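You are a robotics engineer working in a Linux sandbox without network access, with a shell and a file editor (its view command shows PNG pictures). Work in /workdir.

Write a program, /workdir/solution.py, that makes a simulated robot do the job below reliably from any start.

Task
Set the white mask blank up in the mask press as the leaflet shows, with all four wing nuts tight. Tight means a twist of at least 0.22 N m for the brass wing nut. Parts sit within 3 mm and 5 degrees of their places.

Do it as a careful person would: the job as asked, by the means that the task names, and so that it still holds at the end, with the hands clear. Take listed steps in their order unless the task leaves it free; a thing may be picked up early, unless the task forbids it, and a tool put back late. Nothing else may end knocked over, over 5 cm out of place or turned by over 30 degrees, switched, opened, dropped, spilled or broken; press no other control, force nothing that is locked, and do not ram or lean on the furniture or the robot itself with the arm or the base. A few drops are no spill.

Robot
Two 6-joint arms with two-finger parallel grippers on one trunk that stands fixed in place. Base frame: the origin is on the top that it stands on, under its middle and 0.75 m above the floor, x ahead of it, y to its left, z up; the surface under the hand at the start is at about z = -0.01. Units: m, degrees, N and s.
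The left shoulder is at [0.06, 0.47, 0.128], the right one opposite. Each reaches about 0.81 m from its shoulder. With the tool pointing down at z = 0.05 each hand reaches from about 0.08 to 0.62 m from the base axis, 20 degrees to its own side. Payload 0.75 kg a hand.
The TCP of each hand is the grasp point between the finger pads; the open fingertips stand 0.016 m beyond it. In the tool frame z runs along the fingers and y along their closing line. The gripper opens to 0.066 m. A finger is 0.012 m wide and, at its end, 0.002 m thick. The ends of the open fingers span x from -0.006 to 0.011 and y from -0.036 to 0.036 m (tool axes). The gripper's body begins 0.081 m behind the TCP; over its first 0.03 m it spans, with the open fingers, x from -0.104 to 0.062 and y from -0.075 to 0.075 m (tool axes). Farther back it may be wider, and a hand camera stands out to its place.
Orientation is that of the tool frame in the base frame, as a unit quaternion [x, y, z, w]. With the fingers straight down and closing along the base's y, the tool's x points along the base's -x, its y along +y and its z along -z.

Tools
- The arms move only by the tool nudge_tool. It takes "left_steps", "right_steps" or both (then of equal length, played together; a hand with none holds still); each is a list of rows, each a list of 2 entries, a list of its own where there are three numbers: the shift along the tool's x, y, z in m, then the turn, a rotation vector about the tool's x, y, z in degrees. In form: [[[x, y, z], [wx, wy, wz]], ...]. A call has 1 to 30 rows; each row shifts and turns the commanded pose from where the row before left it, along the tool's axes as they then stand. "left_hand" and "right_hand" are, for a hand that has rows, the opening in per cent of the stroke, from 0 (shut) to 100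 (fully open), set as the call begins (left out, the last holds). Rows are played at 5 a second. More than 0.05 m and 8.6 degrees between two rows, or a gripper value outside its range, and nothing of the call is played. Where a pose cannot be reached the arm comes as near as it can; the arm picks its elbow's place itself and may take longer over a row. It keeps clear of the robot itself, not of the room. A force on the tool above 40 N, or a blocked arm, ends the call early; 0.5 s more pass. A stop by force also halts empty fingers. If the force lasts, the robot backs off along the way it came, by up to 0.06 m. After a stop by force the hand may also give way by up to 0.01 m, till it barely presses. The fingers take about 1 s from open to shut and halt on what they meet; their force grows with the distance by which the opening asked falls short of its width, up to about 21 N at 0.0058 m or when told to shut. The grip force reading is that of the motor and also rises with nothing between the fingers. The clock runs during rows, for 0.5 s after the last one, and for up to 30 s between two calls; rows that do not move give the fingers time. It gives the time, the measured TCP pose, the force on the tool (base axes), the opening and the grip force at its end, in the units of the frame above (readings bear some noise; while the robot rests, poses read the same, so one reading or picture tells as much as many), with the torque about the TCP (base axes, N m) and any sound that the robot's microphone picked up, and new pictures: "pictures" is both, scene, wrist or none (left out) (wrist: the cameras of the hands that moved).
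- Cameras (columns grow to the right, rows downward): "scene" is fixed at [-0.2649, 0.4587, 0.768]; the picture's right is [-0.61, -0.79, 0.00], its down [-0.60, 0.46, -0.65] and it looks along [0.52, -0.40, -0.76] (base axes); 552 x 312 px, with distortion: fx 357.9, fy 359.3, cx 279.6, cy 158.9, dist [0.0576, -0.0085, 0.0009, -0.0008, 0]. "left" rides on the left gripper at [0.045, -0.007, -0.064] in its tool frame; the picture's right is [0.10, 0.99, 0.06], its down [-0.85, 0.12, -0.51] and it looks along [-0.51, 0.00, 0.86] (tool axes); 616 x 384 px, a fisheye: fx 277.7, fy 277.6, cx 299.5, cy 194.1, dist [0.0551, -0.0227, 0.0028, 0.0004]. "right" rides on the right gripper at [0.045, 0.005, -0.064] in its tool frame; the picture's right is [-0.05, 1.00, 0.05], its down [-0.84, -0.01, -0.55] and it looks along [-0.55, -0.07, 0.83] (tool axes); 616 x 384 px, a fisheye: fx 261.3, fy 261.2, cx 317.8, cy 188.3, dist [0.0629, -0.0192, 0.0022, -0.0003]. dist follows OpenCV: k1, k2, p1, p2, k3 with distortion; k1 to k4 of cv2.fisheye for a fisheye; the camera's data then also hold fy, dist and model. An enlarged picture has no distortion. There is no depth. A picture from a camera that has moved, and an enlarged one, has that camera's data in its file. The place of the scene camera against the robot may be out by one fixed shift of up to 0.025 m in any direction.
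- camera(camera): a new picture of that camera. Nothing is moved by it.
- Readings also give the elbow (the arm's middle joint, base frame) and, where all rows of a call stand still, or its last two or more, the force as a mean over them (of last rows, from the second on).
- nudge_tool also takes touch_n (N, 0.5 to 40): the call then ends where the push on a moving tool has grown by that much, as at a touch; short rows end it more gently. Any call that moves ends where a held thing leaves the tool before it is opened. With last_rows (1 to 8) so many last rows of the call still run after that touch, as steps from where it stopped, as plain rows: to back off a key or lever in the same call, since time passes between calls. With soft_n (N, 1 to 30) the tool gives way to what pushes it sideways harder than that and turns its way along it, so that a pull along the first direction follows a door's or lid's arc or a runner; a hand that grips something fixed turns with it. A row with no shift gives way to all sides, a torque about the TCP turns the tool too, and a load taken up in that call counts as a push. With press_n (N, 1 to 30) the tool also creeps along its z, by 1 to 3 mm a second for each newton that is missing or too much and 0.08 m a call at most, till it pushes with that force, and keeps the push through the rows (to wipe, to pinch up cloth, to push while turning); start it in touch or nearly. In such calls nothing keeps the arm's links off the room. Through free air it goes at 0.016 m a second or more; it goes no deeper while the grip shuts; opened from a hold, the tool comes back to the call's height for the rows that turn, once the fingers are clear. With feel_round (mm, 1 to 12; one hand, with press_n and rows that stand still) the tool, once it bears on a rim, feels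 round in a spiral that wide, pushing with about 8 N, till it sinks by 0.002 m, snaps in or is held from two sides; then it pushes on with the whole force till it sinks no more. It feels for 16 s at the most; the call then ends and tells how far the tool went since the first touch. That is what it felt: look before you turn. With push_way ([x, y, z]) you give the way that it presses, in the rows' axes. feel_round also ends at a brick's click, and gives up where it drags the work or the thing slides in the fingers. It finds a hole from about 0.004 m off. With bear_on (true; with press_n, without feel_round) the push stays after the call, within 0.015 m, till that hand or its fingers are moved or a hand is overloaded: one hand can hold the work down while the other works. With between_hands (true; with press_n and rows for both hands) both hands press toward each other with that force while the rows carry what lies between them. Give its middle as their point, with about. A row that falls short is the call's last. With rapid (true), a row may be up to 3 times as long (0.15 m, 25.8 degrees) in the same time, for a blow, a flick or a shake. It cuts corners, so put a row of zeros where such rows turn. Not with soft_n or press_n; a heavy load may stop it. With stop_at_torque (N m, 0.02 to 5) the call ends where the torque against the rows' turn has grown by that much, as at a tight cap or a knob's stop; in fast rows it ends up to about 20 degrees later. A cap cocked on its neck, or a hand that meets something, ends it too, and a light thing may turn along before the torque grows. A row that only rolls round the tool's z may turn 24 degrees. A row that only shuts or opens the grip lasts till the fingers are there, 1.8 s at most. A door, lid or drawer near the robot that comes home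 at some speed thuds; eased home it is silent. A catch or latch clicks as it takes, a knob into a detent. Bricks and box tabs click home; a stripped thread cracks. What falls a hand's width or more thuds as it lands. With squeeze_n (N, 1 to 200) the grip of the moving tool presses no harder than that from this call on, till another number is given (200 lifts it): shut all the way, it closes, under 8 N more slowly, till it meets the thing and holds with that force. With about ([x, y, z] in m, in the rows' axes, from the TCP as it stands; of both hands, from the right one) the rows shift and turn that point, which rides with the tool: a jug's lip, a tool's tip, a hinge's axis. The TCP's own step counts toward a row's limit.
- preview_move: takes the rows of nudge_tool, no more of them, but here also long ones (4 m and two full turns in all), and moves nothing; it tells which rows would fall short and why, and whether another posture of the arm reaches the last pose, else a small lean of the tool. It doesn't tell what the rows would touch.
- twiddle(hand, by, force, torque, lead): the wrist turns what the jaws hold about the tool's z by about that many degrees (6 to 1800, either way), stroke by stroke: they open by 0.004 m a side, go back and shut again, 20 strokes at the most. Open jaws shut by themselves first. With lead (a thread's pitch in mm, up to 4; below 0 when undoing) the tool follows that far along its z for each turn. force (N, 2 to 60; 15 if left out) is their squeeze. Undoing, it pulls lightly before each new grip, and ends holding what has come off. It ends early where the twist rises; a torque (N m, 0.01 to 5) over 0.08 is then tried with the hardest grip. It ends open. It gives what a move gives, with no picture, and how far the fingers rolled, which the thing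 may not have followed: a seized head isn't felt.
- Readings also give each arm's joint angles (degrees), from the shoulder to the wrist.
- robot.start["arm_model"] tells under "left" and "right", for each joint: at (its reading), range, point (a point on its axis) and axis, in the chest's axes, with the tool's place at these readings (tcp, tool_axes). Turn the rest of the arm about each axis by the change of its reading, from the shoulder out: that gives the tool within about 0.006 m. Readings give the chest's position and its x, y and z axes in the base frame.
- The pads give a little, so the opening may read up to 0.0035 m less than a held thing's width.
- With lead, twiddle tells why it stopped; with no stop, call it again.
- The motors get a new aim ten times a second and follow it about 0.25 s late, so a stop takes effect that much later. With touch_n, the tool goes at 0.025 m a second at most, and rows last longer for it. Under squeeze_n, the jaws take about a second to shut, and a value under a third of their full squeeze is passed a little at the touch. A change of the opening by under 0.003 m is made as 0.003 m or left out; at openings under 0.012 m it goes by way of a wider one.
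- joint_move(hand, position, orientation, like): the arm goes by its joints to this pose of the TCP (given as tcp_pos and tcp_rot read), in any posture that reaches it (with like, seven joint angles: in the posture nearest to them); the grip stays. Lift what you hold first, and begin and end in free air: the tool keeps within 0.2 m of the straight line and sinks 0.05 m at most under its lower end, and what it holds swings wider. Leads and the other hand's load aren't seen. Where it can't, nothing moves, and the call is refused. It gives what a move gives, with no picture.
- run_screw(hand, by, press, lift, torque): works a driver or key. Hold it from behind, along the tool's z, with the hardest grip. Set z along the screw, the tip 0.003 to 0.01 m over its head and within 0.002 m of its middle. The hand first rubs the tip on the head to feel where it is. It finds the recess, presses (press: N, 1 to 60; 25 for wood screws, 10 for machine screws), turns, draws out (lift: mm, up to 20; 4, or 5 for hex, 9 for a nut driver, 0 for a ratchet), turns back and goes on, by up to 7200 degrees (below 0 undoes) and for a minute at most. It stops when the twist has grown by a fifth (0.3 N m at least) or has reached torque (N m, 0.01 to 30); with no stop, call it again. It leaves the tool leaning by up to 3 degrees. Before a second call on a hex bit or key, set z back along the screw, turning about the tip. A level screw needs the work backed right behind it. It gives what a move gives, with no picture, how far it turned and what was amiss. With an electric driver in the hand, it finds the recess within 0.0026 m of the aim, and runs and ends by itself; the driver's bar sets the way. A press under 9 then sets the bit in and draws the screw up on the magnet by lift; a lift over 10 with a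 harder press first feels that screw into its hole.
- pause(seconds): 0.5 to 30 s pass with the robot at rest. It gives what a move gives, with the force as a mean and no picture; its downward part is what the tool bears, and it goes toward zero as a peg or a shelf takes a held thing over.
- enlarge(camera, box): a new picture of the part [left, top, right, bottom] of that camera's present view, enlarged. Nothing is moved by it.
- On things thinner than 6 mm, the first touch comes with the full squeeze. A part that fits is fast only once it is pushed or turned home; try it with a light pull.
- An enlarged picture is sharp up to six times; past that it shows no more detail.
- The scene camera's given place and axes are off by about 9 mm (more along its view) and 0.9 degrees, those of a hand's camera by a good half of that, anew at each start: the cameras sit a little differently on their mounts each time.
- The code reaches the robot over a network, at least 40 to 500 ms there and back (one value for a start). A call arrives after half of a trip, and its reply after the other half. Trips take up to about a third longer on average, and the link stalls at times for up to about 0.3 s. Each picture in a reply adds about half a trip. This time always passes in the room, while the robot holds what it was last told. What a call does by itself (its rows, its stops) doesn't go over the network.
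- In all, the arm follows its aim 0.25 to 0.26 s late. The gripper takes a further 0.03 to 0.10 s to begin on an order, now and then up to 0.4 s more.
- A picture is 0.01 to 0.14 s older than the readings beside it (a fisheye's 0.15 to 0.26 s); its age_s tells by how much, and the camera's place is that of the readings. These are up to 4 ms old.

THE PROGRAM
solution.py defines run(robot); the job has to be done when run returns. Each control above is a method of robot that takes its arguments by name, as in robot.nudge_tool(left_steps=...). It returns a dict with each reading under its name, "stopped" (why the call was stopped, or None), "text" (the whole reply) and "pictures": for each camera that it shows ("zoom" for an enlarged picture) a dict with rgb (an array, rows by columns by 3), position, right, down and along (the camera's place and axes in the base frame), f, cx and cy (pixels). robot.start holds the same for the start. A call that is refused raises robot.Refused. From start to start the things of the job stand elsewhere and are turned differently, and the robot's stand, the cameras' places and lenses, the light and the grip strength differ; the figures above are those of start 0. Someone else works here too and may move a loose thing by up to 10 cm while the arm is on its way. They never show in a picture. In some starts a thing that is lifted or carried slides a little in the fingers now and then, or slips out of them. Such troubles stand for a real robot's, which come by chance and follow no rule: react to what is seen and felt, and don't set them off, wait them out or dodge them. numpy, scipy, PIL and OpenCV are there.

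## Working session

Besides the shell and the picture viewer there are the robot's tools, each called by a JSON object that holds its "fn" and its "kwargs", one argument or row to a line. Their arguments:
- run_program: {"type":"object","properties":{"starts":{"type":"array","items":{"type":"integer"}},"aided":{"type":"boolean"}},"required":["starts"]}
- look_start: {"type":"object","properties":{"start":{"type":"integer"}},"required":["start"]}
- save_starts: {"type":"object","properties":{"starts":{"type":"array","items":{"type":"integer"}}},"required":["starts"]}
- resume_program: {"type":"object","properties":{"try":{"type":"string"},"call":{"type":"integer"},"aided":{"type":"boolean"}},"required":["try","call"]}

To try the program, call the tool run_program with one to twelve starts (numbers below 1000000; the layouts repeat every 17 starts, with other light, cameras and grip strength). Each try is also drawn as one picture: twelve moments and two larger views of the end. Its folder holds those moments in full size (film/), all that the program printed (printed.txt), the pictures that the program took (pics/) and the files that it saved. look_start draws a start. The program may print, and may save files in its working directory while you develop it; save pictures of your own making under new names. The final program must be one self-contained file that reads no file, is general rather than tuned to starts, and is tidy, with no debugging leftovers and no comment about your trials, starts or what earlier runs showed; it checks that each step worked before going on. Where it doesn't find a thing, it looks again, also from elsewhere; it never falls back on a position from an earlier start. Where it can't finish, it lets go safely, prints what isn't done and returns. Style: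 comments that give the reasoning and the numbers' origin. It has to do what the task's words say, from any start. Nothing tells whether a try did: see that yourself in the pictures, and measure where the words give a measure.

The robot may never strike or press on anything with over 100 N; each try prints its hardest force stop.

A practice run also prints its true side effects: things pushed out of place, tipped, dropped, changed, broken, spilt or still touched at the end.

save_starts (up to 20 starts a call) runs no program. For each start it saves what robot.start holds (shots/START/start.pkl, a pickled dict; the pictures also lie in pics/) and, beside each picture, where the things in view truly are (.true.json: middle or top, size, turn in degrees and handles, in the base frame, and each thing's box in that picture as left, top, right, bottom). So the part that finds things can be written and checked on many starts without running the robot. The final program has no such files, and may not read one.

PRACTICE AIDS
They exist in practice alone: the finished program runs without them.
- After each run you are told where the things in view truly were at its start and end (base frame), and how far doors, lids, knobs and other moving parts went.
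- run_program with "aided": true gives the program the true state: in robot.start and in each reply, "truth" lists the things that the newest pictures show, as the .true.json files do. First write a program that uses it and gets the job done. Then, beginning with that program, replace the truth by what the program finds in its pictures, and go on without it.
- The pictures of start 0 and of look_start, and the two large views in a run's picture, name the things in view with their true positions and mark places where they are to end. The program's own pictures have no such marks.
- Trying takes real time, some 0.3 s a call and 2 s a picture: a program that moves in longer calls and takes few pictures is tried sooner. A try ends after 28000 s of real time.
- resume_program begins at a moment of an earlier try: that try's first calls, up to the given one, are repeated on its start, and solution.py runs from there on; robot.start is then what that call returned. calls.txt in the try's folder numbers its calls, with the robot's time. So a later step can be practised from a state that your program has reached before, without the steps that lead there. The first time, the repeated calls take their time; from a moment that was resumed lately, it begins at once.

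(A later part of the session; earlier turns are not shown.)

```bash
cd /workdir && cat src/f_calibration.py src/g_scene.py
```

```text
# ---------------------------------------------------------------------------
# Calibration. The hands are degrees off their readings, and the fits have
# under 1 mm to spare. Pictures of the press from many sides give the arms'
# errors, the cameras' mounts, the parts' scale and the press's pose together.
# ---------------------------------------------------------------------------

class Calibration:
    # Expected errors of one arm: joint offsets, how its base stands, camera mount.
    ARM_SPREAD = [1, 1, 1, 3, 2, 4] + [1, 1, 1, 0.6, 0.6, 0.01] + [5, 5, 9, 0.5, 0.5, 0.5]

    def __init__(self, arms):
        self.arms, self.sightings = arms, []
        self.first_guess = np.eye(4)
        # The state: both arms, the scale in per cent, a step of the press.
        self.prior = np.diag(1 / np.square(2 * self.ARM_SPREAD + [4] + [40, 40, 25, 0.4, 0.4, 10]))
        self.use(np.zeros(len(self.prior)))

    def use(self, state):
        self.state = state
        for arm, (offsets, stand, mount) in zip(self.arms, state[:36].reshape(2, 3, 6)):
            arm.offsets, arm.mount = offsets, arm.given_mount @ stepped(mount)
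            arm.stand = pose(stand[:3]) @ about(arm.shoulder * (1, 1, 0.5), stand[3:])
        self.scale, self.press = 1 + state[36] / 100, self.first_guess @ stepped(state[37:])

    def add(self, view, fit):
        """Takes in a fit of the press's model at the present scale; gives whether it was the right way round."""
        if not self.sightings:
            self.first_guess = pose(fit.pose[:3, 3], (0, 0, heading(fit.pose[:3, 0])))
        if apart(fit.pose, self.first_guess)[1] > 90:
            return False
        covariance = np.linalg.inv(fit.information + np.diag([0.01] * 3 + [0.1] * 3))
        camera = inv(fit.pose @ stepped(covariance @ fit.pull)) @ view.camera
        # The camera strays from the arm's model by about 0.12 mm and 0.04 degrees.
        lever = np.vstack([np.radians(np.cross(camera[:3, 3], np.eye(3))).T, np.eye(3)])
        covariance += np.diag([0.12 ** 2] * 3 + [0] * 3) + 0.04 ** 2 * lever @ lever.T
        self.sightings.append((view.arm, view.joints, self.scale, camera, np.linalg.cholesky(np.linalg.inv(covariance)).T))
        self.solve()
        return True

    def misfits(self, state):
        self.use(state)
        misfits = []
        for arm, joints, scale, camera, weight in self.sightings:
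            expected = inv(arm.hand_at(joints) @ arm.mount) @ self.press
            expected[:3, 3] *= scale / self.scale      # a model that is too large is seen too far away
            misfits.append(weight @ step_of(camera @ expected))
        return np.array(misfits)

    def solve(self):
        """Gauss-Newton steps; a sighting that stays far off the rest loses its weight."""
        state = self.state
        for _ in range(2):
            misfit = self.misfits(state).ravel()
            slope = np.array([self.misfits(state + 0.01 * e).ravel() - misfit for e in np.eye(len(state))]).T / 0.01
            trust = np.ones(len(misfit))
            for _ in range(6):
                step = -np.linalg.solve(self.prior + slope.T * trust @ slope, self.prior @ state + slope.T @ (trust * misfit))
                self.strain = norm((misfit + slope @ step).reshape(-1, 6), axis=1)
                trust = np.repeat(1 / (1 + (self.strain / 5) ** 2), 6)
            state = state + step
        self.use(state)
# ---------------------------------------------------------------------------
# The scene: what stands where, how to look at it and how to move through it.
# ---------------------------------------------------------------------------

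# From 0.32 m above these spots the cameras see all of the table that the arms reach.
SPOTS = [(400, 350), (170, 350), (170, 120), (400, 120), (400, -350), (170, -350), (170, -120), (400, -120)]


def richest_run(values):
    """The first and last index of the stretch with the greatest sum."""
    sums = np.cumsum(values)
    last = np.argmax(sums - np.minimum.accumulate(sums))
    return [np.argmin(sums[:last + 1]), last]


def spun(T, middle, angles):
    """A pose turned about the upright through its middle by each of the angles."""
    return [about(apply(T, middle), (0, 0, angle)) @ T for angle in angles]


def facing(direction):
    """Axes whose z runs along a direction."""
    return rot(swing(UP * np.sign(direction[2]), direction))


class Scene:
    def __init__(self, robot):
        self.arms = [Arm(robot, name) for name in ("left", "right")]
        self.calibration = Calibration(self.arms)
        # Until the press is found, a block as tall as its studs stands in for all that is on the table.
        self.unknown = [Thing(box((90, -520, 0), (700, 520, 125)), np.eye(4))]
        self.leaflet = Thing(loft([upright(np.array([(440, 0), (700, 0), (700, 280), (540, 280)]), y)
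                                   for y in (450, -450)], 40), np.eye(4))
        self.fixtures = [Thing(prism(circle(96, 12), -15, 25, 12) + prism(circle(70, 12), 25, 500, 25), np.eye(4))]
        foot = prism(circle(214, 8), -15, 20, 12).moved(turned(z=22.5)) + prism(circle(170, 16), 20, 190, 20)
        self.fixtures += [Thing(foot, shifted(*arm.shoulder[:2])) for arm in self.arms]
        self.press = Thing(press_shape(), shifted(270))
        self.board, self.kinds, self.loose, self.fitted = None, [], [], []
        self.failures = []             # hand poses at which a move went wrong

    # Moving.

    def obstacles(self, *but):
        things = [self.press, *self.fitted, *self.loose, self.leaflet, *self.fixtures, *self.unknown]
        return [thing for thing in things if thing not in but]

    def room(self, bulk, hand, far=25.0, but=None):
        """How far things that ride on a hand would keep from everything else."""
        for thing in bulk:
            far = Thing(thing.shape, hand @ thing.pose).gap(self.obstacles(but), far)
        return far

    def route(self, arm, ends, bulk, but=None):
        """The lowest way between two hand poses that draws clear of things as it leaves
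        them: straight, over the top, or by way of the arm's own side to roll there."""
        rooms = [self.room(bulk, end, but=but) for end in ends]
        slack = min(-2.5, arm.slack(ends[0]) - 1)
        for detour, height in itertools.product((0, 0.4, 1), (0, 110, 150, 190, 230, 270)):
            up, down = ([arm.joints_for(blend(end, arm.raised(end, height), share)) for share in (0, 0.5, 1)]
                        for end in ends)
            aside = [q + detour * (arm.joints_for(arm.home) - q) * (1, 1, 1, 1, 1, 0) for q in (up[-1], down[-1])]
            corners = up + aside + down[::-1]
            path = [b for a, b in zip(corners, corners[1:]) if abs(b - a).max() > 0.01] or corners[-1:]
            hands = (arm.hand_at(q) for a, b in zip(corners[:1] + path, path)
                     for q in np.linspace(a, b, 2 + int(norm((b - a) / (2.5, 2.5, 3, 7, 7, 15))))[1:])
            for hand in hands:
                need = min(18, *(room - 3 + 0.15 * norm((hand - end)[:2, 3]) for room, end in zip(rooms, ends)))
                if self.room(bulk, hand, need + 1, but) < need or arm.slack(hand) < slack:
                    break
            else:
                return path
        return None

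    def go(self, arm, goal):
        if not (path := self.route(arm, (arm.hand, goal), arm.bulk(arm.opening, arm.held))):
            raise Trouble(f"the {arm.name} arm has no clear way")
        arm.follow(path, pace=25 if arm.held else 40)

    def travel(self, arm, goal):
        """Only one arm works at a time; the other waits at its side of the table."""
        for other in self.arms:
            if other is not arm:
                self.park(other)
        self.go(arm, goal)

    def park(self, arm):
        if apart(arm.hand, arm.home)[0] > 40:
            self.go(arm, arm.home)

    def visit(self, arm, target, distance, roll=None, lean=0, side=0):
        """Goes where the camera shows the target just over the fingertips; gives whether it could.

        `lean` tips the fingers away from the shoulder, `side` across that, and `roll` is about them."""
        outward = heading(target - arm.shoulder)
        roll = arm.rolled if roll is None else roll
        spot = arm.mount[:3, 3] + distance * spin(1, -14)[:, 2]
        changes = itertools.product((0, 10, 20, 30, 45, -10, -20), (0, 45, -45, 90, -90, 135, -135, 180), (0, 30, 60))
        for tip, turn, back in sorted(changes, key=lambda c: abs(c[0]) + abs(c[1]) / 8 + c[2] / 2):
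            hand = (pose(target, spin(2, outward) @ spin(1, -lean - tip) @ spin(0, side)) @ DOWN
                    @ turned(z=roll + turn) @ pose(-spot - back * UP))
            if arm.slack(hand) > 6 and self.room(arm.bulk(arm.opening, arm.held), hand) > 20:
                with contextlib.suppress(Trouble):
                    self.travel(arm, hand)
                    return True
                break
        return False

    # Calibrating.

    def fit_press(self, view, poses, reach, cell):
        """The best fit of the bare press near any of the poses. Only its eyes tell which way round it stands."""
        shape, spread = self.press.shape, (10, 10, 10, 3, 3, 3)
        T = Fit([view], shape, sweep(view, shape, poses, reach, cell)[0][1], 6, spread).pose
        return max((Fit([view], shape, T @ twin, 2, spread) for twin in (np.eye(4), HALF_TURN)), key=lambda fit: fit.score)

    def find_press(self):
        shape = self.press.shape
        for y, arm in itertools.product((0, 150, -150), self.arms[::-1]):
            self.visit(arm, np.array([270.0, y, 30]), 340, 0)
            view = arm.look()
            poses = [pose((270, y, z), (0, 0, yaw)) for z in (-25, 0, 25) for yaw in range(0, 180, 4)]
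            T = sweep(view, shape, poses, 150, 3.0)[0][1]
            fit = self.fit_press(view, spun(T, shape.middle, range(-4, 5)), 10, 1.5)
            show('first', view, self.press.shape, fit)  #dev
            if fit.score > 0.48:
                return self.press.put(fit.pose)
        raise Trouble("the press was not found")

    def calibrate(self, arm):
        """Roll, lean, side and distance all vary, so that every joint's offset shows."""
        stations = [(0, 5, 0, 330), (-70, 10, -20, 260), (-150, 25, 10, 300), (-30, 40, 0, 230),
                    (70, 15, 22, 290), (150, 0, -10, 240), (40, 0, 0, 190)]
        whites = []
        for roll, lean, side, distance in stations:
            if not self.visit(arm, self.press.middle, distance, roll, lean, side):
                continue
            view, doubt = arm.zoom(self.press.corners), 8 if len(whites) < 3 else 2
            fit = self.fit_press(view, spun(self.press.pose, self.press.shape.middle, range(-doubt, doubt + 1)), 6 * doubt, 2.0)
            show('calib', view, self.press.shape, fit)  #dev
            if fit.score > 0.5 and self.calibration.add(view, fit):
                x, y = view.project(apply(fit.pose, (0, 25, DOME_TOP))).clip(3, view.size - 4).astype(int)
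                whites.append(view.image[y - 3:y + 4, x - 3:x + 4].mean((0, 1)))
                self.press = Thing(press_shape().moved(np.eye(4), self.scale), self.calibration.press)
        if len(whites) < 5 or np.median(self.calibration.strain[-len(whites):]) > 5:
            raise Trouble(f"the {arm.name} arm could not be calibrated")
        arm.tint = np.median([white - white[1] for white in whites], 0)

    # Finding things.

    @property
    def scale(self):
        return self.calibration.scale

    @property
    def level(self):
        """The height of the board's top."""
        return self.press.pose[2, 3] + PLATE_FOOT

    def hiders(self, *but):
        held = [Thing(arm.held.shape, arm.hand @ arm.held.pose) for arm in self.arms if arm.held]
        return [thing for thing in (self.press, *self.fitted, *self.loose, *held) if thing not in but]

    def missing(self, kind):
        known = [*self.loose, *self.fitted, *(arm.held for arm in self.arms if arm.held)]
        return kind.count - sum(thing.kind is kind for thing in known)

    def landing(self, view, pixel, height):
        """Where a pixel's ray comes within `height` of the table or of what stands on it."""
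        eye, ray = view.camera[:3, 3], view.ray(pixel)
        points = np.linspace(eye, eye + ray * (self.level - BOARD / 2 + height - eye[2]) / min(ray[2], -0.2), 200)
        for thing in self.hiders():
            if thing.shape.radius > 70:
                inside = thing.shape.clearance(apply(thing.back, points - height * UP), 1) < 0
                points = points[:inside.argmax() + 1] if inside.any() else points
        return points[-1]

    def blobs(self, view, kind):
        """The places of patches with a kind's colour and about its size.
        Stricter bounds on the colour part a thing from shadows round it."""
        eye, sizes = view.camera[:3, 3], np.sort(np.ptp(kind.shape.corners, axis=0))
        known = view.outline([view.fingers, *(thing for thing in self.hiders() if thing.kind is kind)], 2)
        # Dark lines and the shadows along edges are thinner than a collar.
        thinnest = cv2.getStructuringElement(cv2.MORPH_ELLIPSE, (6, 6) if kind.round else (1, 1))
        found = []
        for bound in (0, 0.12, 0.24, 0.36, 0.48):
            mask = cv2.morphologyEx((kind.colour(*view.channels) > bound) & ~known, cv2.MORPH_CLOSE, np.ones((3, 3)))
            _, _, stats, centres = cv2.connectedComponentsWithStats(cv2.morphologyEx(mask, cv2.MORPH_OPEN, thinnest))
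            for (*_, width, height, area), centre in zip(stats[1:], centres[1:]):
                if area > 15 and view.covers(centre, 14) and view.ray(centre)[2] < -0.75:
                    place = self.landing(view, centre, kind.shape.middle[2] * 0.8)
                    pixel = norm(place - eye) / view.focus[0]
                    oddity = (abs(math.log(area * pixel ** 2 / (0.8 * sizes[0] * sizes[2])))
                              + max(0, max(width, height) * pixel / kind.shape.radius - 2.4))
                    if oddity < 1.9 and not any(t.hides(place[None], eye, -1) for t in (self.leaflet, *self.fixtures)):
                        found.append((oddity, place))
        places = [place for _, place in sorted(found, key=lambda item: item[0])]
        return [place for k, place in enumerate(places)
                if all(norm(place - better) > 0.3 * kind.shape.radius + 6 for better in places[:k])]

    def recognise(self, view, kind, poses, reach, others, lenient=False):
        """The part's best fit near any of the poses, or None if it is not there."""
        cell = max(kind.cell, reach / 55)
        fits = []
        for _, T in sweep(view, kind.shape, poses, reach, cell):
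            if len(fits) < 4 and all(apart(T, fit.pose)[1] > 14 for fit in fits):
                for off in (5 * cell, 2 * kind.cell):
                    fit = Fit([view], kind.shape, T, off, (10, 10, 4, 8, 8, 10), others)
                    T = fit.pose
                fit.score *= self.plausible(view, kind, fit, others)
                fits.append(fit)
        best = max(fits, key=lambda fit: fit.score)
        show('rec_' + kind.name[-3:] + fmt([f.score for f in fits]).replace(' ', '_'), view, kind.shape, best, others)  #dev
        # The few edges of a small part are sooner met by chance.
        return best if best.score > (0.6 if lenient or kind.shape.radius > 50 else 0.74) else None

    def plausible(self, view, kind, fit, others):
        """From 0 to 1: whether enough of a fitted part is in sight, and in its own colour."""
        in_sight = min(1, 1.8 * fit.count / max(1, len(showing(kind.shape, fit.pose, view.camera[:3, 3]))))
        if kind.colour is None:
            return in_sight
        inside = view.outline([Thing(kind.shape, fit.pose)], 0) & ~view.outline([view.fingers])
        return in_sight * min(1, 1.5 * (inside & (kind.colour(*view.channels) > 0)).sum() / max(1, inside.sum()))

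    def enlist(self, kind, fit):
        """Notes a part that was found, unless it is known already."""
        if fit:
            thing = Thing(kind.shape, fit.pose, kind)
            if all(norm(thing.middle - other.middle) > 14 for other in self.hiders() if other.kind is kind):
                self.loose.append(thing)
                note('FOUND', kind.name, thing.middle, ps(thing.pose))  #dev

    def scan(self, view, spot, thorough):
        """Looks through a wide picture round a spot for the parts that are missing."""
        for kind in sorted(filter(self.missing, self.kinds), key=lambda kind: -kind.shape.radius):
            shape, reach = kind.shape, 8 + 0.35 * kind.shape.radius
            if kind.colour:
                hints = [sweep(view, shape, kind.resting(place, place[2] - 0.8 * shape.middle[2]), reach, 2 * kind.cell)[0]
                         for place in self.blobs(view, kind)]
            else:                      # white and wood tell nothing here
                hints = sweep(view, shape, kind.resting(spot, self.level - 2), 170, 3.0)[:1]
            note('hints', kind.name, [h[0] for h in hints])  #dev
            for score, T in sorted(hints, key=lambda hint: -hint[0])[:6]:
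                if self.missing(kind) and score > (0.7 if kind.round and not thorough else 0.5):
                    hint = Thing(shape, T)
                    close = view.arm.zoom(hint.middle + at_height(oblong(2, 2), 0) * (shape.radius + 8))
                    self.enlist(kind, self.recognise(close, kind, kind.resting(hint.middle, hint.low[2]), reach, self.hiders()))

    def search(self, kinds, near=None):
        """Goes over the table till all parts of these kinds are found; the second time from another side."""
        spots = SPOTS if near is None else sorted(SPOTS + [near[:2]], key=lambda spot: norm(spot - near[:2]))
        for (roll, lean), spot in itertools.product(((60, 0), (-60, -15), (150, 20)), spots):
            if any(map(self.missing, kinds)):
                self.look_over(spot, roll, lean, thorough=True)

    def look_over(self, spot, roll=0, lean=0, thorough=False):
        spot = np.append(spot, self.level)
        arm = self.nearest(spot)
        self.visit(arm, spot, 320, roll + heading(spot - arm.shoulder), lean)
        view = arm.look()
        self.scan(view, spot, thorough)
        return view

    def survey(self):
        self.calibration, self.loose = Calibration(self.arms), []
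        self.press = Thing(press_shape(), shifted(270))
        for arm in self.arms:
            arm.anchor()
            arm.grip(STROKE)
            self.park(arm)
        self.find_press()
        for arm in self.arms[::-1]:
            self.calibrate(arm)
        report_calibration(self)  #dev
        self.kinds = make_kinds(self.scale)
        self.find_leaflet()
        self.find_board([self.look_over(spot) for spot in SPOTS])
        self.search(self.kinds)
        self.unknown = []

    def find_board(self, views, cell=3.0):
        """The board's edge is a step that fingers and parts must keep off. It is
        the rectangle that best parts the bluish floor from the wooden one."""
        xs, ys = np.arange(-220, 220, cell), np.arange(-520, 520, cell)
        grid = at_height(np.dstack(np.meshgrid(xs + 300, ys)).reshape(-1, 2), self.level)
        warmth, nearest = np.zeros(len(grid)), np.full(len(grid), 450.0)
        for view in views:
            pixels, distance = view.project(grid), norm(grid - view.camera[:3, 3], axis=1)
            x, y = pixels.clip(0, view.size - 1).round().astype(int).T
            taken = view.outline([view.fingers, *self.hiders()])
            better = view.covers(pixels) & (taken[y, x] == 0) & (distance < nearest)
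            warmth[better] = ((view.image[y, x] - view.arm.tint) @ (1, 0, -1))[better]
            nearest[better] = distance[better]
        seen = nearest < 450
        votes = (seen * np.sign(np.percentile(warmth[seen], (15, 85)).mean() - warmth)).reshape(len(ys), -1)
        best = -np.inf
        for yaw in np.arange(-20, 20, 0.5):
            level = cv2.warpAffine(votes, cv2.getRotationMatrix2D((220 / cell, 520 / cell), yaw, 1), votes.shape[::-1])
            columns = richest_run(level[abs(ys) < 300].sum(0))
            rows = richest_run(level[:, slice(*columns)].sum(1))
            if (total := level[slice(*rows), slice(*columns)].sum()) > best:
                best = total
                self.board = Thing(box(*zip(xs[columns], ys[rows], (-BOARD, 0))), pose((300, 0, self.level), (0, 0, yaw)))
        note('board', self.board.middle, np.ptp(self.board.shape.corners, axis=0), ps(self.board.pose))  #dev

    def off_board(self, points):
        """How far points are outside the board's outline; below 0 inside it."""
        corners = self.board.shape.corners[:, :2]
        local = apply(self.board.back, points)[..., :2]
        return np.maximum(corners.min(0) - local, local - corners.max(0)).max(-1)

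    def nearest(self, point):
        return min(self.arms, key=lambda arm: norm(point - arm.shoulder))

    def find_leaflet(self):
        """Parts may lie close in front of it. If it is not found, the wall that stands in for it stays."""
        shape = leaflet_shape()
        for arm, y in zip(self.arms * 2, (120, -60, 280, -200)):
            if self.visit(arm, np.array([540.0, y, 110]), 380, 0, 25, -20 * arm.side):
                view = arm.look()
                poses = [pose((570, y, self.level - BOARD), (0, 0, yaw)) for yaw in range(-30, 31, 2)]
                fit = Fit([view], shape, sweep(view, shape, poses, 200, 4.0)[0][1], 10, (20, 20, 3, 1, 3, 5))
                show('leaflet', view, shape, fit)  #dev
                if fit.score > 0.6 and fit.count > 60:
                    self.leaflet = Thing(shape, fit.pose)
                    return

    # Keeping track.

    def track_press(self, view, reach=20):
        """Brings the press's pose up to date, as it stands loose. The parts on it
        show best where it is; its own edges then take out their play."""
        press, held = self.press, self.hiders(self.press, *self.fitted)
        whole = sum((thing.shape.moved(press.back @ thing.pose) for thing in self.fitted), press.shape)
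        fit = Fit([view], whole, press.pose, 2.5, (3, 3, 0.5, 0.1, 0.1, 1.5), held)
        if fit.score < 0.66:
            T = sweep(view, whole, spun(press.pose, whole.middle, np.linspace(-0.4, 0.4, 41) * reach), reach, 1 + reach / 70, held)[0][1]
            T = Fit([view], whole, T, 5, (5, 5, 0.5, 0.1, 0.1, 3), held).pose
            fit = max(fit, Fit([view], whole, T, 2.5, (3, 3, 0.5, 0.1, 0.1, 1.5), held), key=lambda fit: fit.score)
        show('whole', view, whole, fit, held)  #dev
        if fit.count < 30:             # too little of it shows to tell
            return
        if fit.score < 0.55:
            raise Trouble("the press is no longer where it was")
        before = press.pose  #dev
        self.move_press(fit.pose)
        fit = Fit([view], press.shape, press.pose, 1, (0.7, 0.7, 0.3, 0.05, 0.05, 0.3), self.hiders(press))
        self.move_press(fit.pose)
        show('press', view, press.shape, fit, self.hiders(press))  #dev
        note('  press moved', step_of(inv(before) @ press.pose))  #dev

    def refind_press(self):
        """From well above, so that it is found even if someone has moved it."""
        for arm, roll in itertools.product(self.arms, (0, 80)):
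            with contextlib.suppress(Trouble):
                if self.visit(arm, self.press.middle, 290, roll):
                    return self.track_press(arm.zoom(self.press.corners, 80), 130)
        raise Trouble("the press was not found again")

    def move_press(self, T):
        """It can only slide and turn on its board."""
        T = self.press.pose @ stepped(step_of(self.press.back @ T) * (1, 1, 0, 0, 0, 1))
        for thing in self.fitted:
            thing.put(T @ self.press.back @ thing.pose)
        self.press.put(T)

    def track_held(self, view):
        """Measures where a part sits in the fingers, as it may have slid or swung; gives whether it could."""
        held, hand = view.arm.held, view.hand

        def fitted(T):
            return Fit([view], held.shape, T, 2, (2, 0.5, 2, 2, 8, 4), [self.press], hand[:3, :3])

        fit = fitted(hand @ held.pose)
        if fit.score < 0.8:
            sight = unit(apply(hand, held.middle) - view.camera[:3, 3])
            poses = [pose(depth * sight) @ hand @ about((4, 0, 13), (0, angle, 0)) @ held.pose
                     for depth in (0, -4, 4, 8) for angle in range(-32, 33, 4)]
            found = sweep(view, held.shape, poses, 10, min(held.kind.cell, 1), plane=facing(sight))
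            fit = max(fit, *(fitted(T) for _, T in found[:3]), key=lambda fit: fit.score)
        show('held', view, held.shape, fit)  #dev
        if fit.score < 0.55 or fit.count < 20:
            return False
        note('  held moved', apply(inv(hand) @ fit.pose, held.shape.middle) - held.middle, rotvec(inv(hand) @ fit.pose @ held.back))  #dev
        held.put(inv(hand) @ fit.pose)
        return True
```

```bash
cd /workdir && cat src/h_plan.py src/i_nuts.py
```

```text
# ---------------------------------------------------------------------------
# Planning: which arm takes which part, how, and where to. A part that lies
# wrongly or on the wrong side is first set down upright on a free spot.
# ---------------------------------------------------------------------------

Hold = namedtuple("Hold", "cost twin opening")
Move = namedtuple("Move", "cost arm grip source take target leave")


class Site:
    """A pose where a part is taken or let go, which the hand reaches from `rise` mm straight above."""

    def __init__(self, scene, kind, T, rise=40.0, thing=None, seat=None):
        self.scene, self.kind, self.pose, self.rise, self.thing, self.seat = scene, kind, T, rise, thing, seat
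        self.holds = {}
        part = Thing(kind.shape, T)
        self.floor = scene.level if seat else part.low[2]
        self.obstacles = scene.obstacles(thing)
        if scene.off_board(part.middle) > (0 if self.floor < scene.level - BOARD / 2 else 10):
            self.obstacles.append(Thing(scene.board.shape, shifted(z=self.floor + BOARD - scene.level) @ scene.board.pose))

    def hold(self, arm, grip):
        """The best way for an arm to have the part here in a grip, or None."""
        if (arm, grip) not in self.holds:
            best = None
            efforts = [(self.effort(arm, self.pose @ twin @ grip.pose), twin) for twin in self.kind.twins]
            for effort, twin in sorted(efforts, key=lambda item: item[0]):
                for narrowing in (1, 2):
                    if effort + 3 * (narrowing - 1) < (best.cost if best else np.inf):
                        opening = min(STROKE, grip.width + self.kind.spare / narrowing)
                        cost = effort + 3 * (narrowing - 1) + self.crowding(arm, self.pose @ twin @ grip.pose, opening)
                        best = Hold(cost, twin, opening) if cost < (best.cost if best else np.inf) else best
            self.holds[arm, grip] = best
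        return self.holds[arm, grip]

    def effort(self, arm, hand):
        """A cost for leaning, for joints near their ends and for what has failed before."""
        lean, above = angle_between(hand[:3, 2], -UP), shifted(z=self.rise) @ hand
        if self.seat and self.kind.give:
            hand, above = arm.stretched(hand, self.kind.give), arm.stretched(above, 2 * self.kind.give)
        if lean > 65 or (slack := arm.slack(hand)) < 2 or arm.slack(above) < 0:
            return np.inf
        failures = sum(max(apart(hand, failed)) < 16 for failed in self.scene.failures)
        return (lean / 40) ** 2 + (hand[2, 1] / 0.15) ** 2 + 25 / (slack + 3) + (0, 1, 8, np.inf)[min(failures, 3)]

    def crowding(self, arm, hand, opening):
        """A cost for coming near other things on the way down."""
        cost = 0
        for height in np.linspace(0, self.rise, 3):
            fingers, palm = (Thing(shape, shifted(z=height) @ hand) for shape in (finger_shape(round(opening)), arm.palm))
            if fingers.low[2] < self.floor + 1 or palm.low[2] < self.scene.level + 3:
                return np.inf
            room = min(fingers.gap(self.obstacles, 7) - 1, palm.gap(self.obstacles, 19) / 2 - 3.5)
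            if room < 0:
                return np.inf
            cost = max(cost, (6 - room) ** 2 / 6)
        forearm = np.linspace(arm.shoulder, hand[:3, 3], 15)[9:-2]
        for fixture in self.scene.fixtures:
            if (Thing(finger_shape(STROKE), hand).gap([fixture], 33) < 33 or Thing(arm.palm, hand).gap([fixture]) < 14
                    or norm(forearm[:, :2] - fixture.middle[:2], axis=1).min() < 110):
                if not arm.allows(shifted(*3 * unit((fixture.pose - hand)[:2, 3])) @ hand):
                    return np.inf
        return cost


def passable(move):
    """Whether there is a way to carry the part."""
    source, grip = move.source, move.grip
    ends = [move.arm.stretched(shifted(z=site.rise) @ site.pose @ hold.twin @ grip.pose, 2 * site.kind.give)
            for site, hold in ((source, move.take), (move.target, move.leave))]
    return source.scene.route(move.arm, ends, move.arm.bulk(grip.width, Thing(source.kind.shape, inv(grip.pose))), source.thing)


def best_move(arms, sources, targets, bound=np.inf):
    best = None
    for grip, arm, target in itertools.product(sources[0].kind.grips, arms, targets):
        if grip.cost < bound and (grip.fits or not target.seat):
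            for source in sources:
                take = source.hold(arm, grip)
                leave = take and grip.cost + take.cost < bound and target.hold(arm, grip)
                if leave:
                    cost = grip.cost + take.cost + leave.cost + (0 if target.hold(arm, grip.settled) else 15)
                    if cost < bound and passable(move := Move(cost, arm, grip, source, take, target, leave)):
                        best, bound = move, cost
    return best


def free_poses(scene, thing, attitudes, wish):
    """Poses for a part on level, free floor, sorted by a cost of their place."""
    shape, others = thing.shape, scene.obstacles(thing)
    places = [np.array([x, y, 0.0]) for x in range(110, 460, 25) for y in range(-375, 376, 25)]
    for place in sorted(places, key=wish):
        outside = scene.off_board(place) > 0
        for attitude in attitudes:
            part = Thing(shape, standing(shape, attitude, place, scene.level - BOARD * outside))
            foot = part.corners[part.corners[:, 2] < part.low[2] + 4]
            edge = scene.off_board(foot)
            if (edge.min() > 12 if outside else edge.max() < -8) and part.gap(others, 20) >= 20:
                yield part.pose


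def relay(scene, source, targets):
    """The best move to a free spot where the part stands upright and can go on to the press."""
    kind, thing = source.kind, source.thing
    takers = [arm for arm in scene.arms if any(t.hold(arm, g) for t in targets for g in kind.grips[:8] if g.fits)]
    givers = [arm for arm in scene.arms if any(source.hold(arm, grip) for grip in kind.grips)]
    if not givers or not takers:
        return None

    def wish(place):                   # an arm works best some 0.38 m from its shoulder
        return norm(place - thing.middle) / 400 + sum(
            min((norm((place - arm.shoulder)[:2]) - 380) ** 2 for arm in arms) / 100 ** 2 for arms in (givers, takers))

    best, bound = None, np.inf
    uprights = [turned(z=yaw) for yaw in ((0,) if kind.round else (0, 90, 45, 135))]
    for count, T in enumerate(free_poses(scene, thing, uprights, wish)):
        if count >= (12 if best else 90):
            break
        onward = best_move(takers, [Site(scene, kind, T, thing=thing)], targets, bound)
        if onward:
            # A nut or collar that is let go leaning by this much still falls upright.
            leans = (0, 20, -20, 35, -35) if kind.shape.radius < 25 and tilt(source.pose) > 60 else (0,)
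            poses = [standing(kind.shape, T @ turned(x=lean), T[:3, 3], T[2, 3]) for lean in leans]
            move = best_move(givers, [source], [Site(scene, kind, P, thing=thing) for P in poses], bound - onward.cost)
            if move:
                bound = move.cost + onward.cost
                best = move._replace(cost=bound)
    return best


def fetch(scene, source, targets):
    """For a part that is hemmed in: a move that keeps its attitude, to where a relay can take it up."""
    kind, thing = source.kind, source.thing
    attitudes = [turned(z=yaw) @ thing.pose for yaw in range(0, 360, 45)]
    others = scene.obstacles(thing)

    def wish(place):                   # as much room all round as there is
        return norm(place - thing.middle) / 5 - min(
            other.shape.clearance(apply(other.back, [place + 60 * UP]), 170).item() for other in others)

    def ease(site):
        return min((grip.cost + hold.cost for arm in scene.arms for grip in kind.grips if (hold := site.hold(arm, grip))),
                   default=np.inf)

    if ease(source) < np.inf:
        stops = [Site(scene, kind, T, thing=thing) for T in itertools.islice(free_poses(scene, thing, attitudes, wish), 40)]
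        for stop in sorted(stops, key=ease):
            if (move := best_move(scene.arms, [source], [stop])) and relay(scene, stop, targets):
                return move
    return None


def plan(scene, kind, seats):
    """The next move toward filling one of the seats, or None."""
    things = [thing for thing in scene.loose if thing.kind is kind]
    in_the_way = [thing for thing in things if thing.low[2] > scene.level + PLATE_TOP / 2 and thing.gap([scene.press]) < 25]
    sources = [Site(scene, kind, thing.pose, thing=thing) for thing in in_the_way or things]
    targets = [Site(scene, kind, seat.at(seat.free), seat.clear - seat.free, seat=seat) for seat in seats]
    if not sources:
        return None
    move = best_move(scene.arms, sources, targets)
    if not move or move.cost > 11:     # awkward enough for a second move to pay
        moves = [move and move._replace(cost=move.cost - 5), *(relay(scene, source, targets) for source in sources)]
        move = min(filter(None, moves), key=lambda move: move.cost, default=None)
    for source in sources:
        move = move or fetch(scene, source, targets)
    if move: note('PLAN', kind.name, move.arm.name, move.cost, 'from', move.source.thing.middle.round(), 'to', ps(move.target.pose), 'seat' if move.target.seat else 'RELAY', 'w', move.grip.width, 'lean', angle_between(move.grip.pose[:3, 2], -UP), move.take.cost, move.leave.cost)  #dev
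    return move
# ---------------------------------------------------------------------------
# Turning a wing nut. A pinch slips at not much more than the twist that is
# asked for, so the fingers stand on both sides of the wings and push them
# round like a fork, half a turn at a time.
# ---------------------------------------------------------------------------

PITCH = 1.25                           # of an M8 thread
THREAD = 5.2                           # a nut that is slipped on stops this far over its collar
LASH = 30                              # degrees of roll before the fingers meet the wings
TWIST = 0.45                           # N m by the motor; its gears may lose a quarter, and 0.22 are asked for


class Wrench:
    """An arm at work on one nut."""

    def __init__(self, scene, seat):
        self.scene, self.seat, self.nut = scene, seat, seat.part
        # Any narrower, and a finger could get into the notch between the wings and hook one.
        self.fork = Grip((0, 0, 9 * scene.scale), 23 * scene.scale, yaw=-20, pinch=(0, 0, 15))
        self.turned, self.tight = 0.0, False
        self.idle = [0.16]             # N m that the wrist reads while the nut runs freely
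        _, self.arm, self.end = max(((self.merit(arm, end), arm, end) for arm in scene.arms for end in range(80, 161, 10)),
                                    key=lambda choice: choice[0])

    def merit(self, arm, end):
        """How well an arm does strokes that end at this roll: the hand's bracket swings wide."""
        hands = [self.hand(arm, roll) for roll in np.linspace(end - 250, end, 11)]
        slack = min(map(arm.slack, hands))
        return slack if slack < 0 else min(slack, 25) + 4 * min(Thing(arm.palm, hand).gap(self.scene.obstacles()) for hand in hands)

    def hand(self, arm, roll):
        """The hand with the wrist's axis on the nut, at a roll of the wrist."""
        hand = self.nut.pose @ self.fork.pose
        return hand @ turned(z=roll - arm.side * arm.joints_for(hand)[5])

    @property
    def start(self):
        """The roll at which the fork goes over the wings, 70 to 250 degrees before the strokes' end."""
        wings = self.arm.side * self.arm.joints_for(self.nut.pose @ self.fork.pose)[5]
        return self.end - 70 - (self.end - 70 - wings) % 180

    def sight(self):
        """Measures where the nut is and how its wings stand."""
        nut = self.nut
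        view = self.arm.zoom(nut.corners, 40)
        T = sweep(view, nut.shape, spun(nut.pose, nut.shape.middle, range(-90, 90, 5)), 10, nut.kind.cell)[0][1]
        fit = Fit([view], nut.shape, T, 2, (3, 3, 1.5, 0.05, 0.05, 5))
        show('nut', view, nut.shape, fit)  #dev
        note('  nut at', step_of(inv(self.seat.at()) @ fit.pose)[:3], 'off', heading((nut.back @ fit.pose)[:3, 0]))  #dev
        if fit.score < 0.6:
            raise Trouble("a wing nut is not seen on its stud")
        self.turned -= heading((nut.back @ fit.pose)[:3, 0])
        nut.put(fit.pose)

    def engage(self, offset):
        """Puts the fork over the wings, with the nut `offset` along the tool's x."""
        arm = self.arm
        arm.roll(self.start - arm.rolled)
        goal = self.hand(arm, self.start) @ shifted(-offset)
        note('  engage miss', step_of(inv(goal) @ arm.hand))  #dev
        if norm((inv(goal) @ arm.hand)[:3, 3] * (1, 1, 0.6)) > 1.8:
            arm.settle(goal, 1.2, 5)
            arm.relax()
        arm.grip(self.fork.width)

    def release(self, rolled):
        """Backs the fork off, opens it, and sees how far the nut has followed a roll."""
        angle = max(rolled - LASH, 0)
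        self.turned += angle
        self.nut.put(self.nut.pose @ pose(-UP * PITCH * angle / 360, -UP * angle))
        self.arm.roll(-LASH)
        self.arm.grip(WINGSPAN * self.scene.scale + 16)
        if self.arm.adrift:
            self.arm.anchor()
        self.sight()

    def stroke(self, angle, pace):
        """Runs the nut on by up to half a turn; gives whether it is still free."""
        arm = self.arm
        self.engage(0)
        start = arm.rolled
        free = arm.roll(min(min(angle, 180) + LASH, self.end - start), pace, stop_at_torque=0.2)
        note('NUT stroke', arm.rolled - start, arm.opening, arm.reading('wrist_force'), arm.reading('wrist_torque'))  #dev
        if free:
            self.idle.append(arm.reading("wrist_torque")[2])
        self.release(arm.rolled - start)
        return free

    def pull_up(self):
        """Raises the twist in small steps; gives whether it came to TWIST with the nut down on its collar."""
        arm, twist = self.arm, 0.0
        self.engage(4)                 # the fingers' middle, so that both wings are pushed alike
        start = arm.rolled
        arm.roll(LASH - 5)
        out = []  #dev
        while twist < TWIST and arm.rolled < min(start + 95, self.end + 8):
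            arm.roll(np.clip((TWIST - twist) / 0.06, 2.5, 8))        # the twist grows by up to 0.06 N m a degree
            twist = arm.reading("wrist_torque")[2] - np.median(self.idle)
            out.append(f'{arm.rolled - start:.0f}:{twist:.2f}')  #dev
        before = self.turned  #dev
        w, F = arm.opening, arm.reading('wrist_force')  #dev
        self.release(arm.rolled - start)
        note('NUT pull', ' '.join(out), 'w', w, F, 'turned', self.turned - before, self.turned / 360)  #dev
        return twist >= TWIST and self.nut.pose[2, 3] < self.seat.at(2.5 - THREAD)[2, 3]

    def turn(self, total, pace):
        """Turns the nut till it is tight or has come to `total` degrees since it was slipped on."""
        scene, arm = self.scene, self.arm
        arm.grip(STROKE)
        scene.travel(arm, arm.raised(self.hand(arm, self.start), self.nut.high[2] + 40))
        scene.track_press(arm.glance())
        self.sight()
        arm.slide(shifted(z=2) @ self.hand(arm, self.start), 8)
        free = not self.tight
        while free and total - self.turned > 15:
            free = self.stroke(total - self.turned, pace)
        self.tight = not free and self.pull_up()
        arm.slide(arm.raised(arm.hand, self.nut.high[2] + 40), 8)
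        scene.track_press(arm.glance())
```

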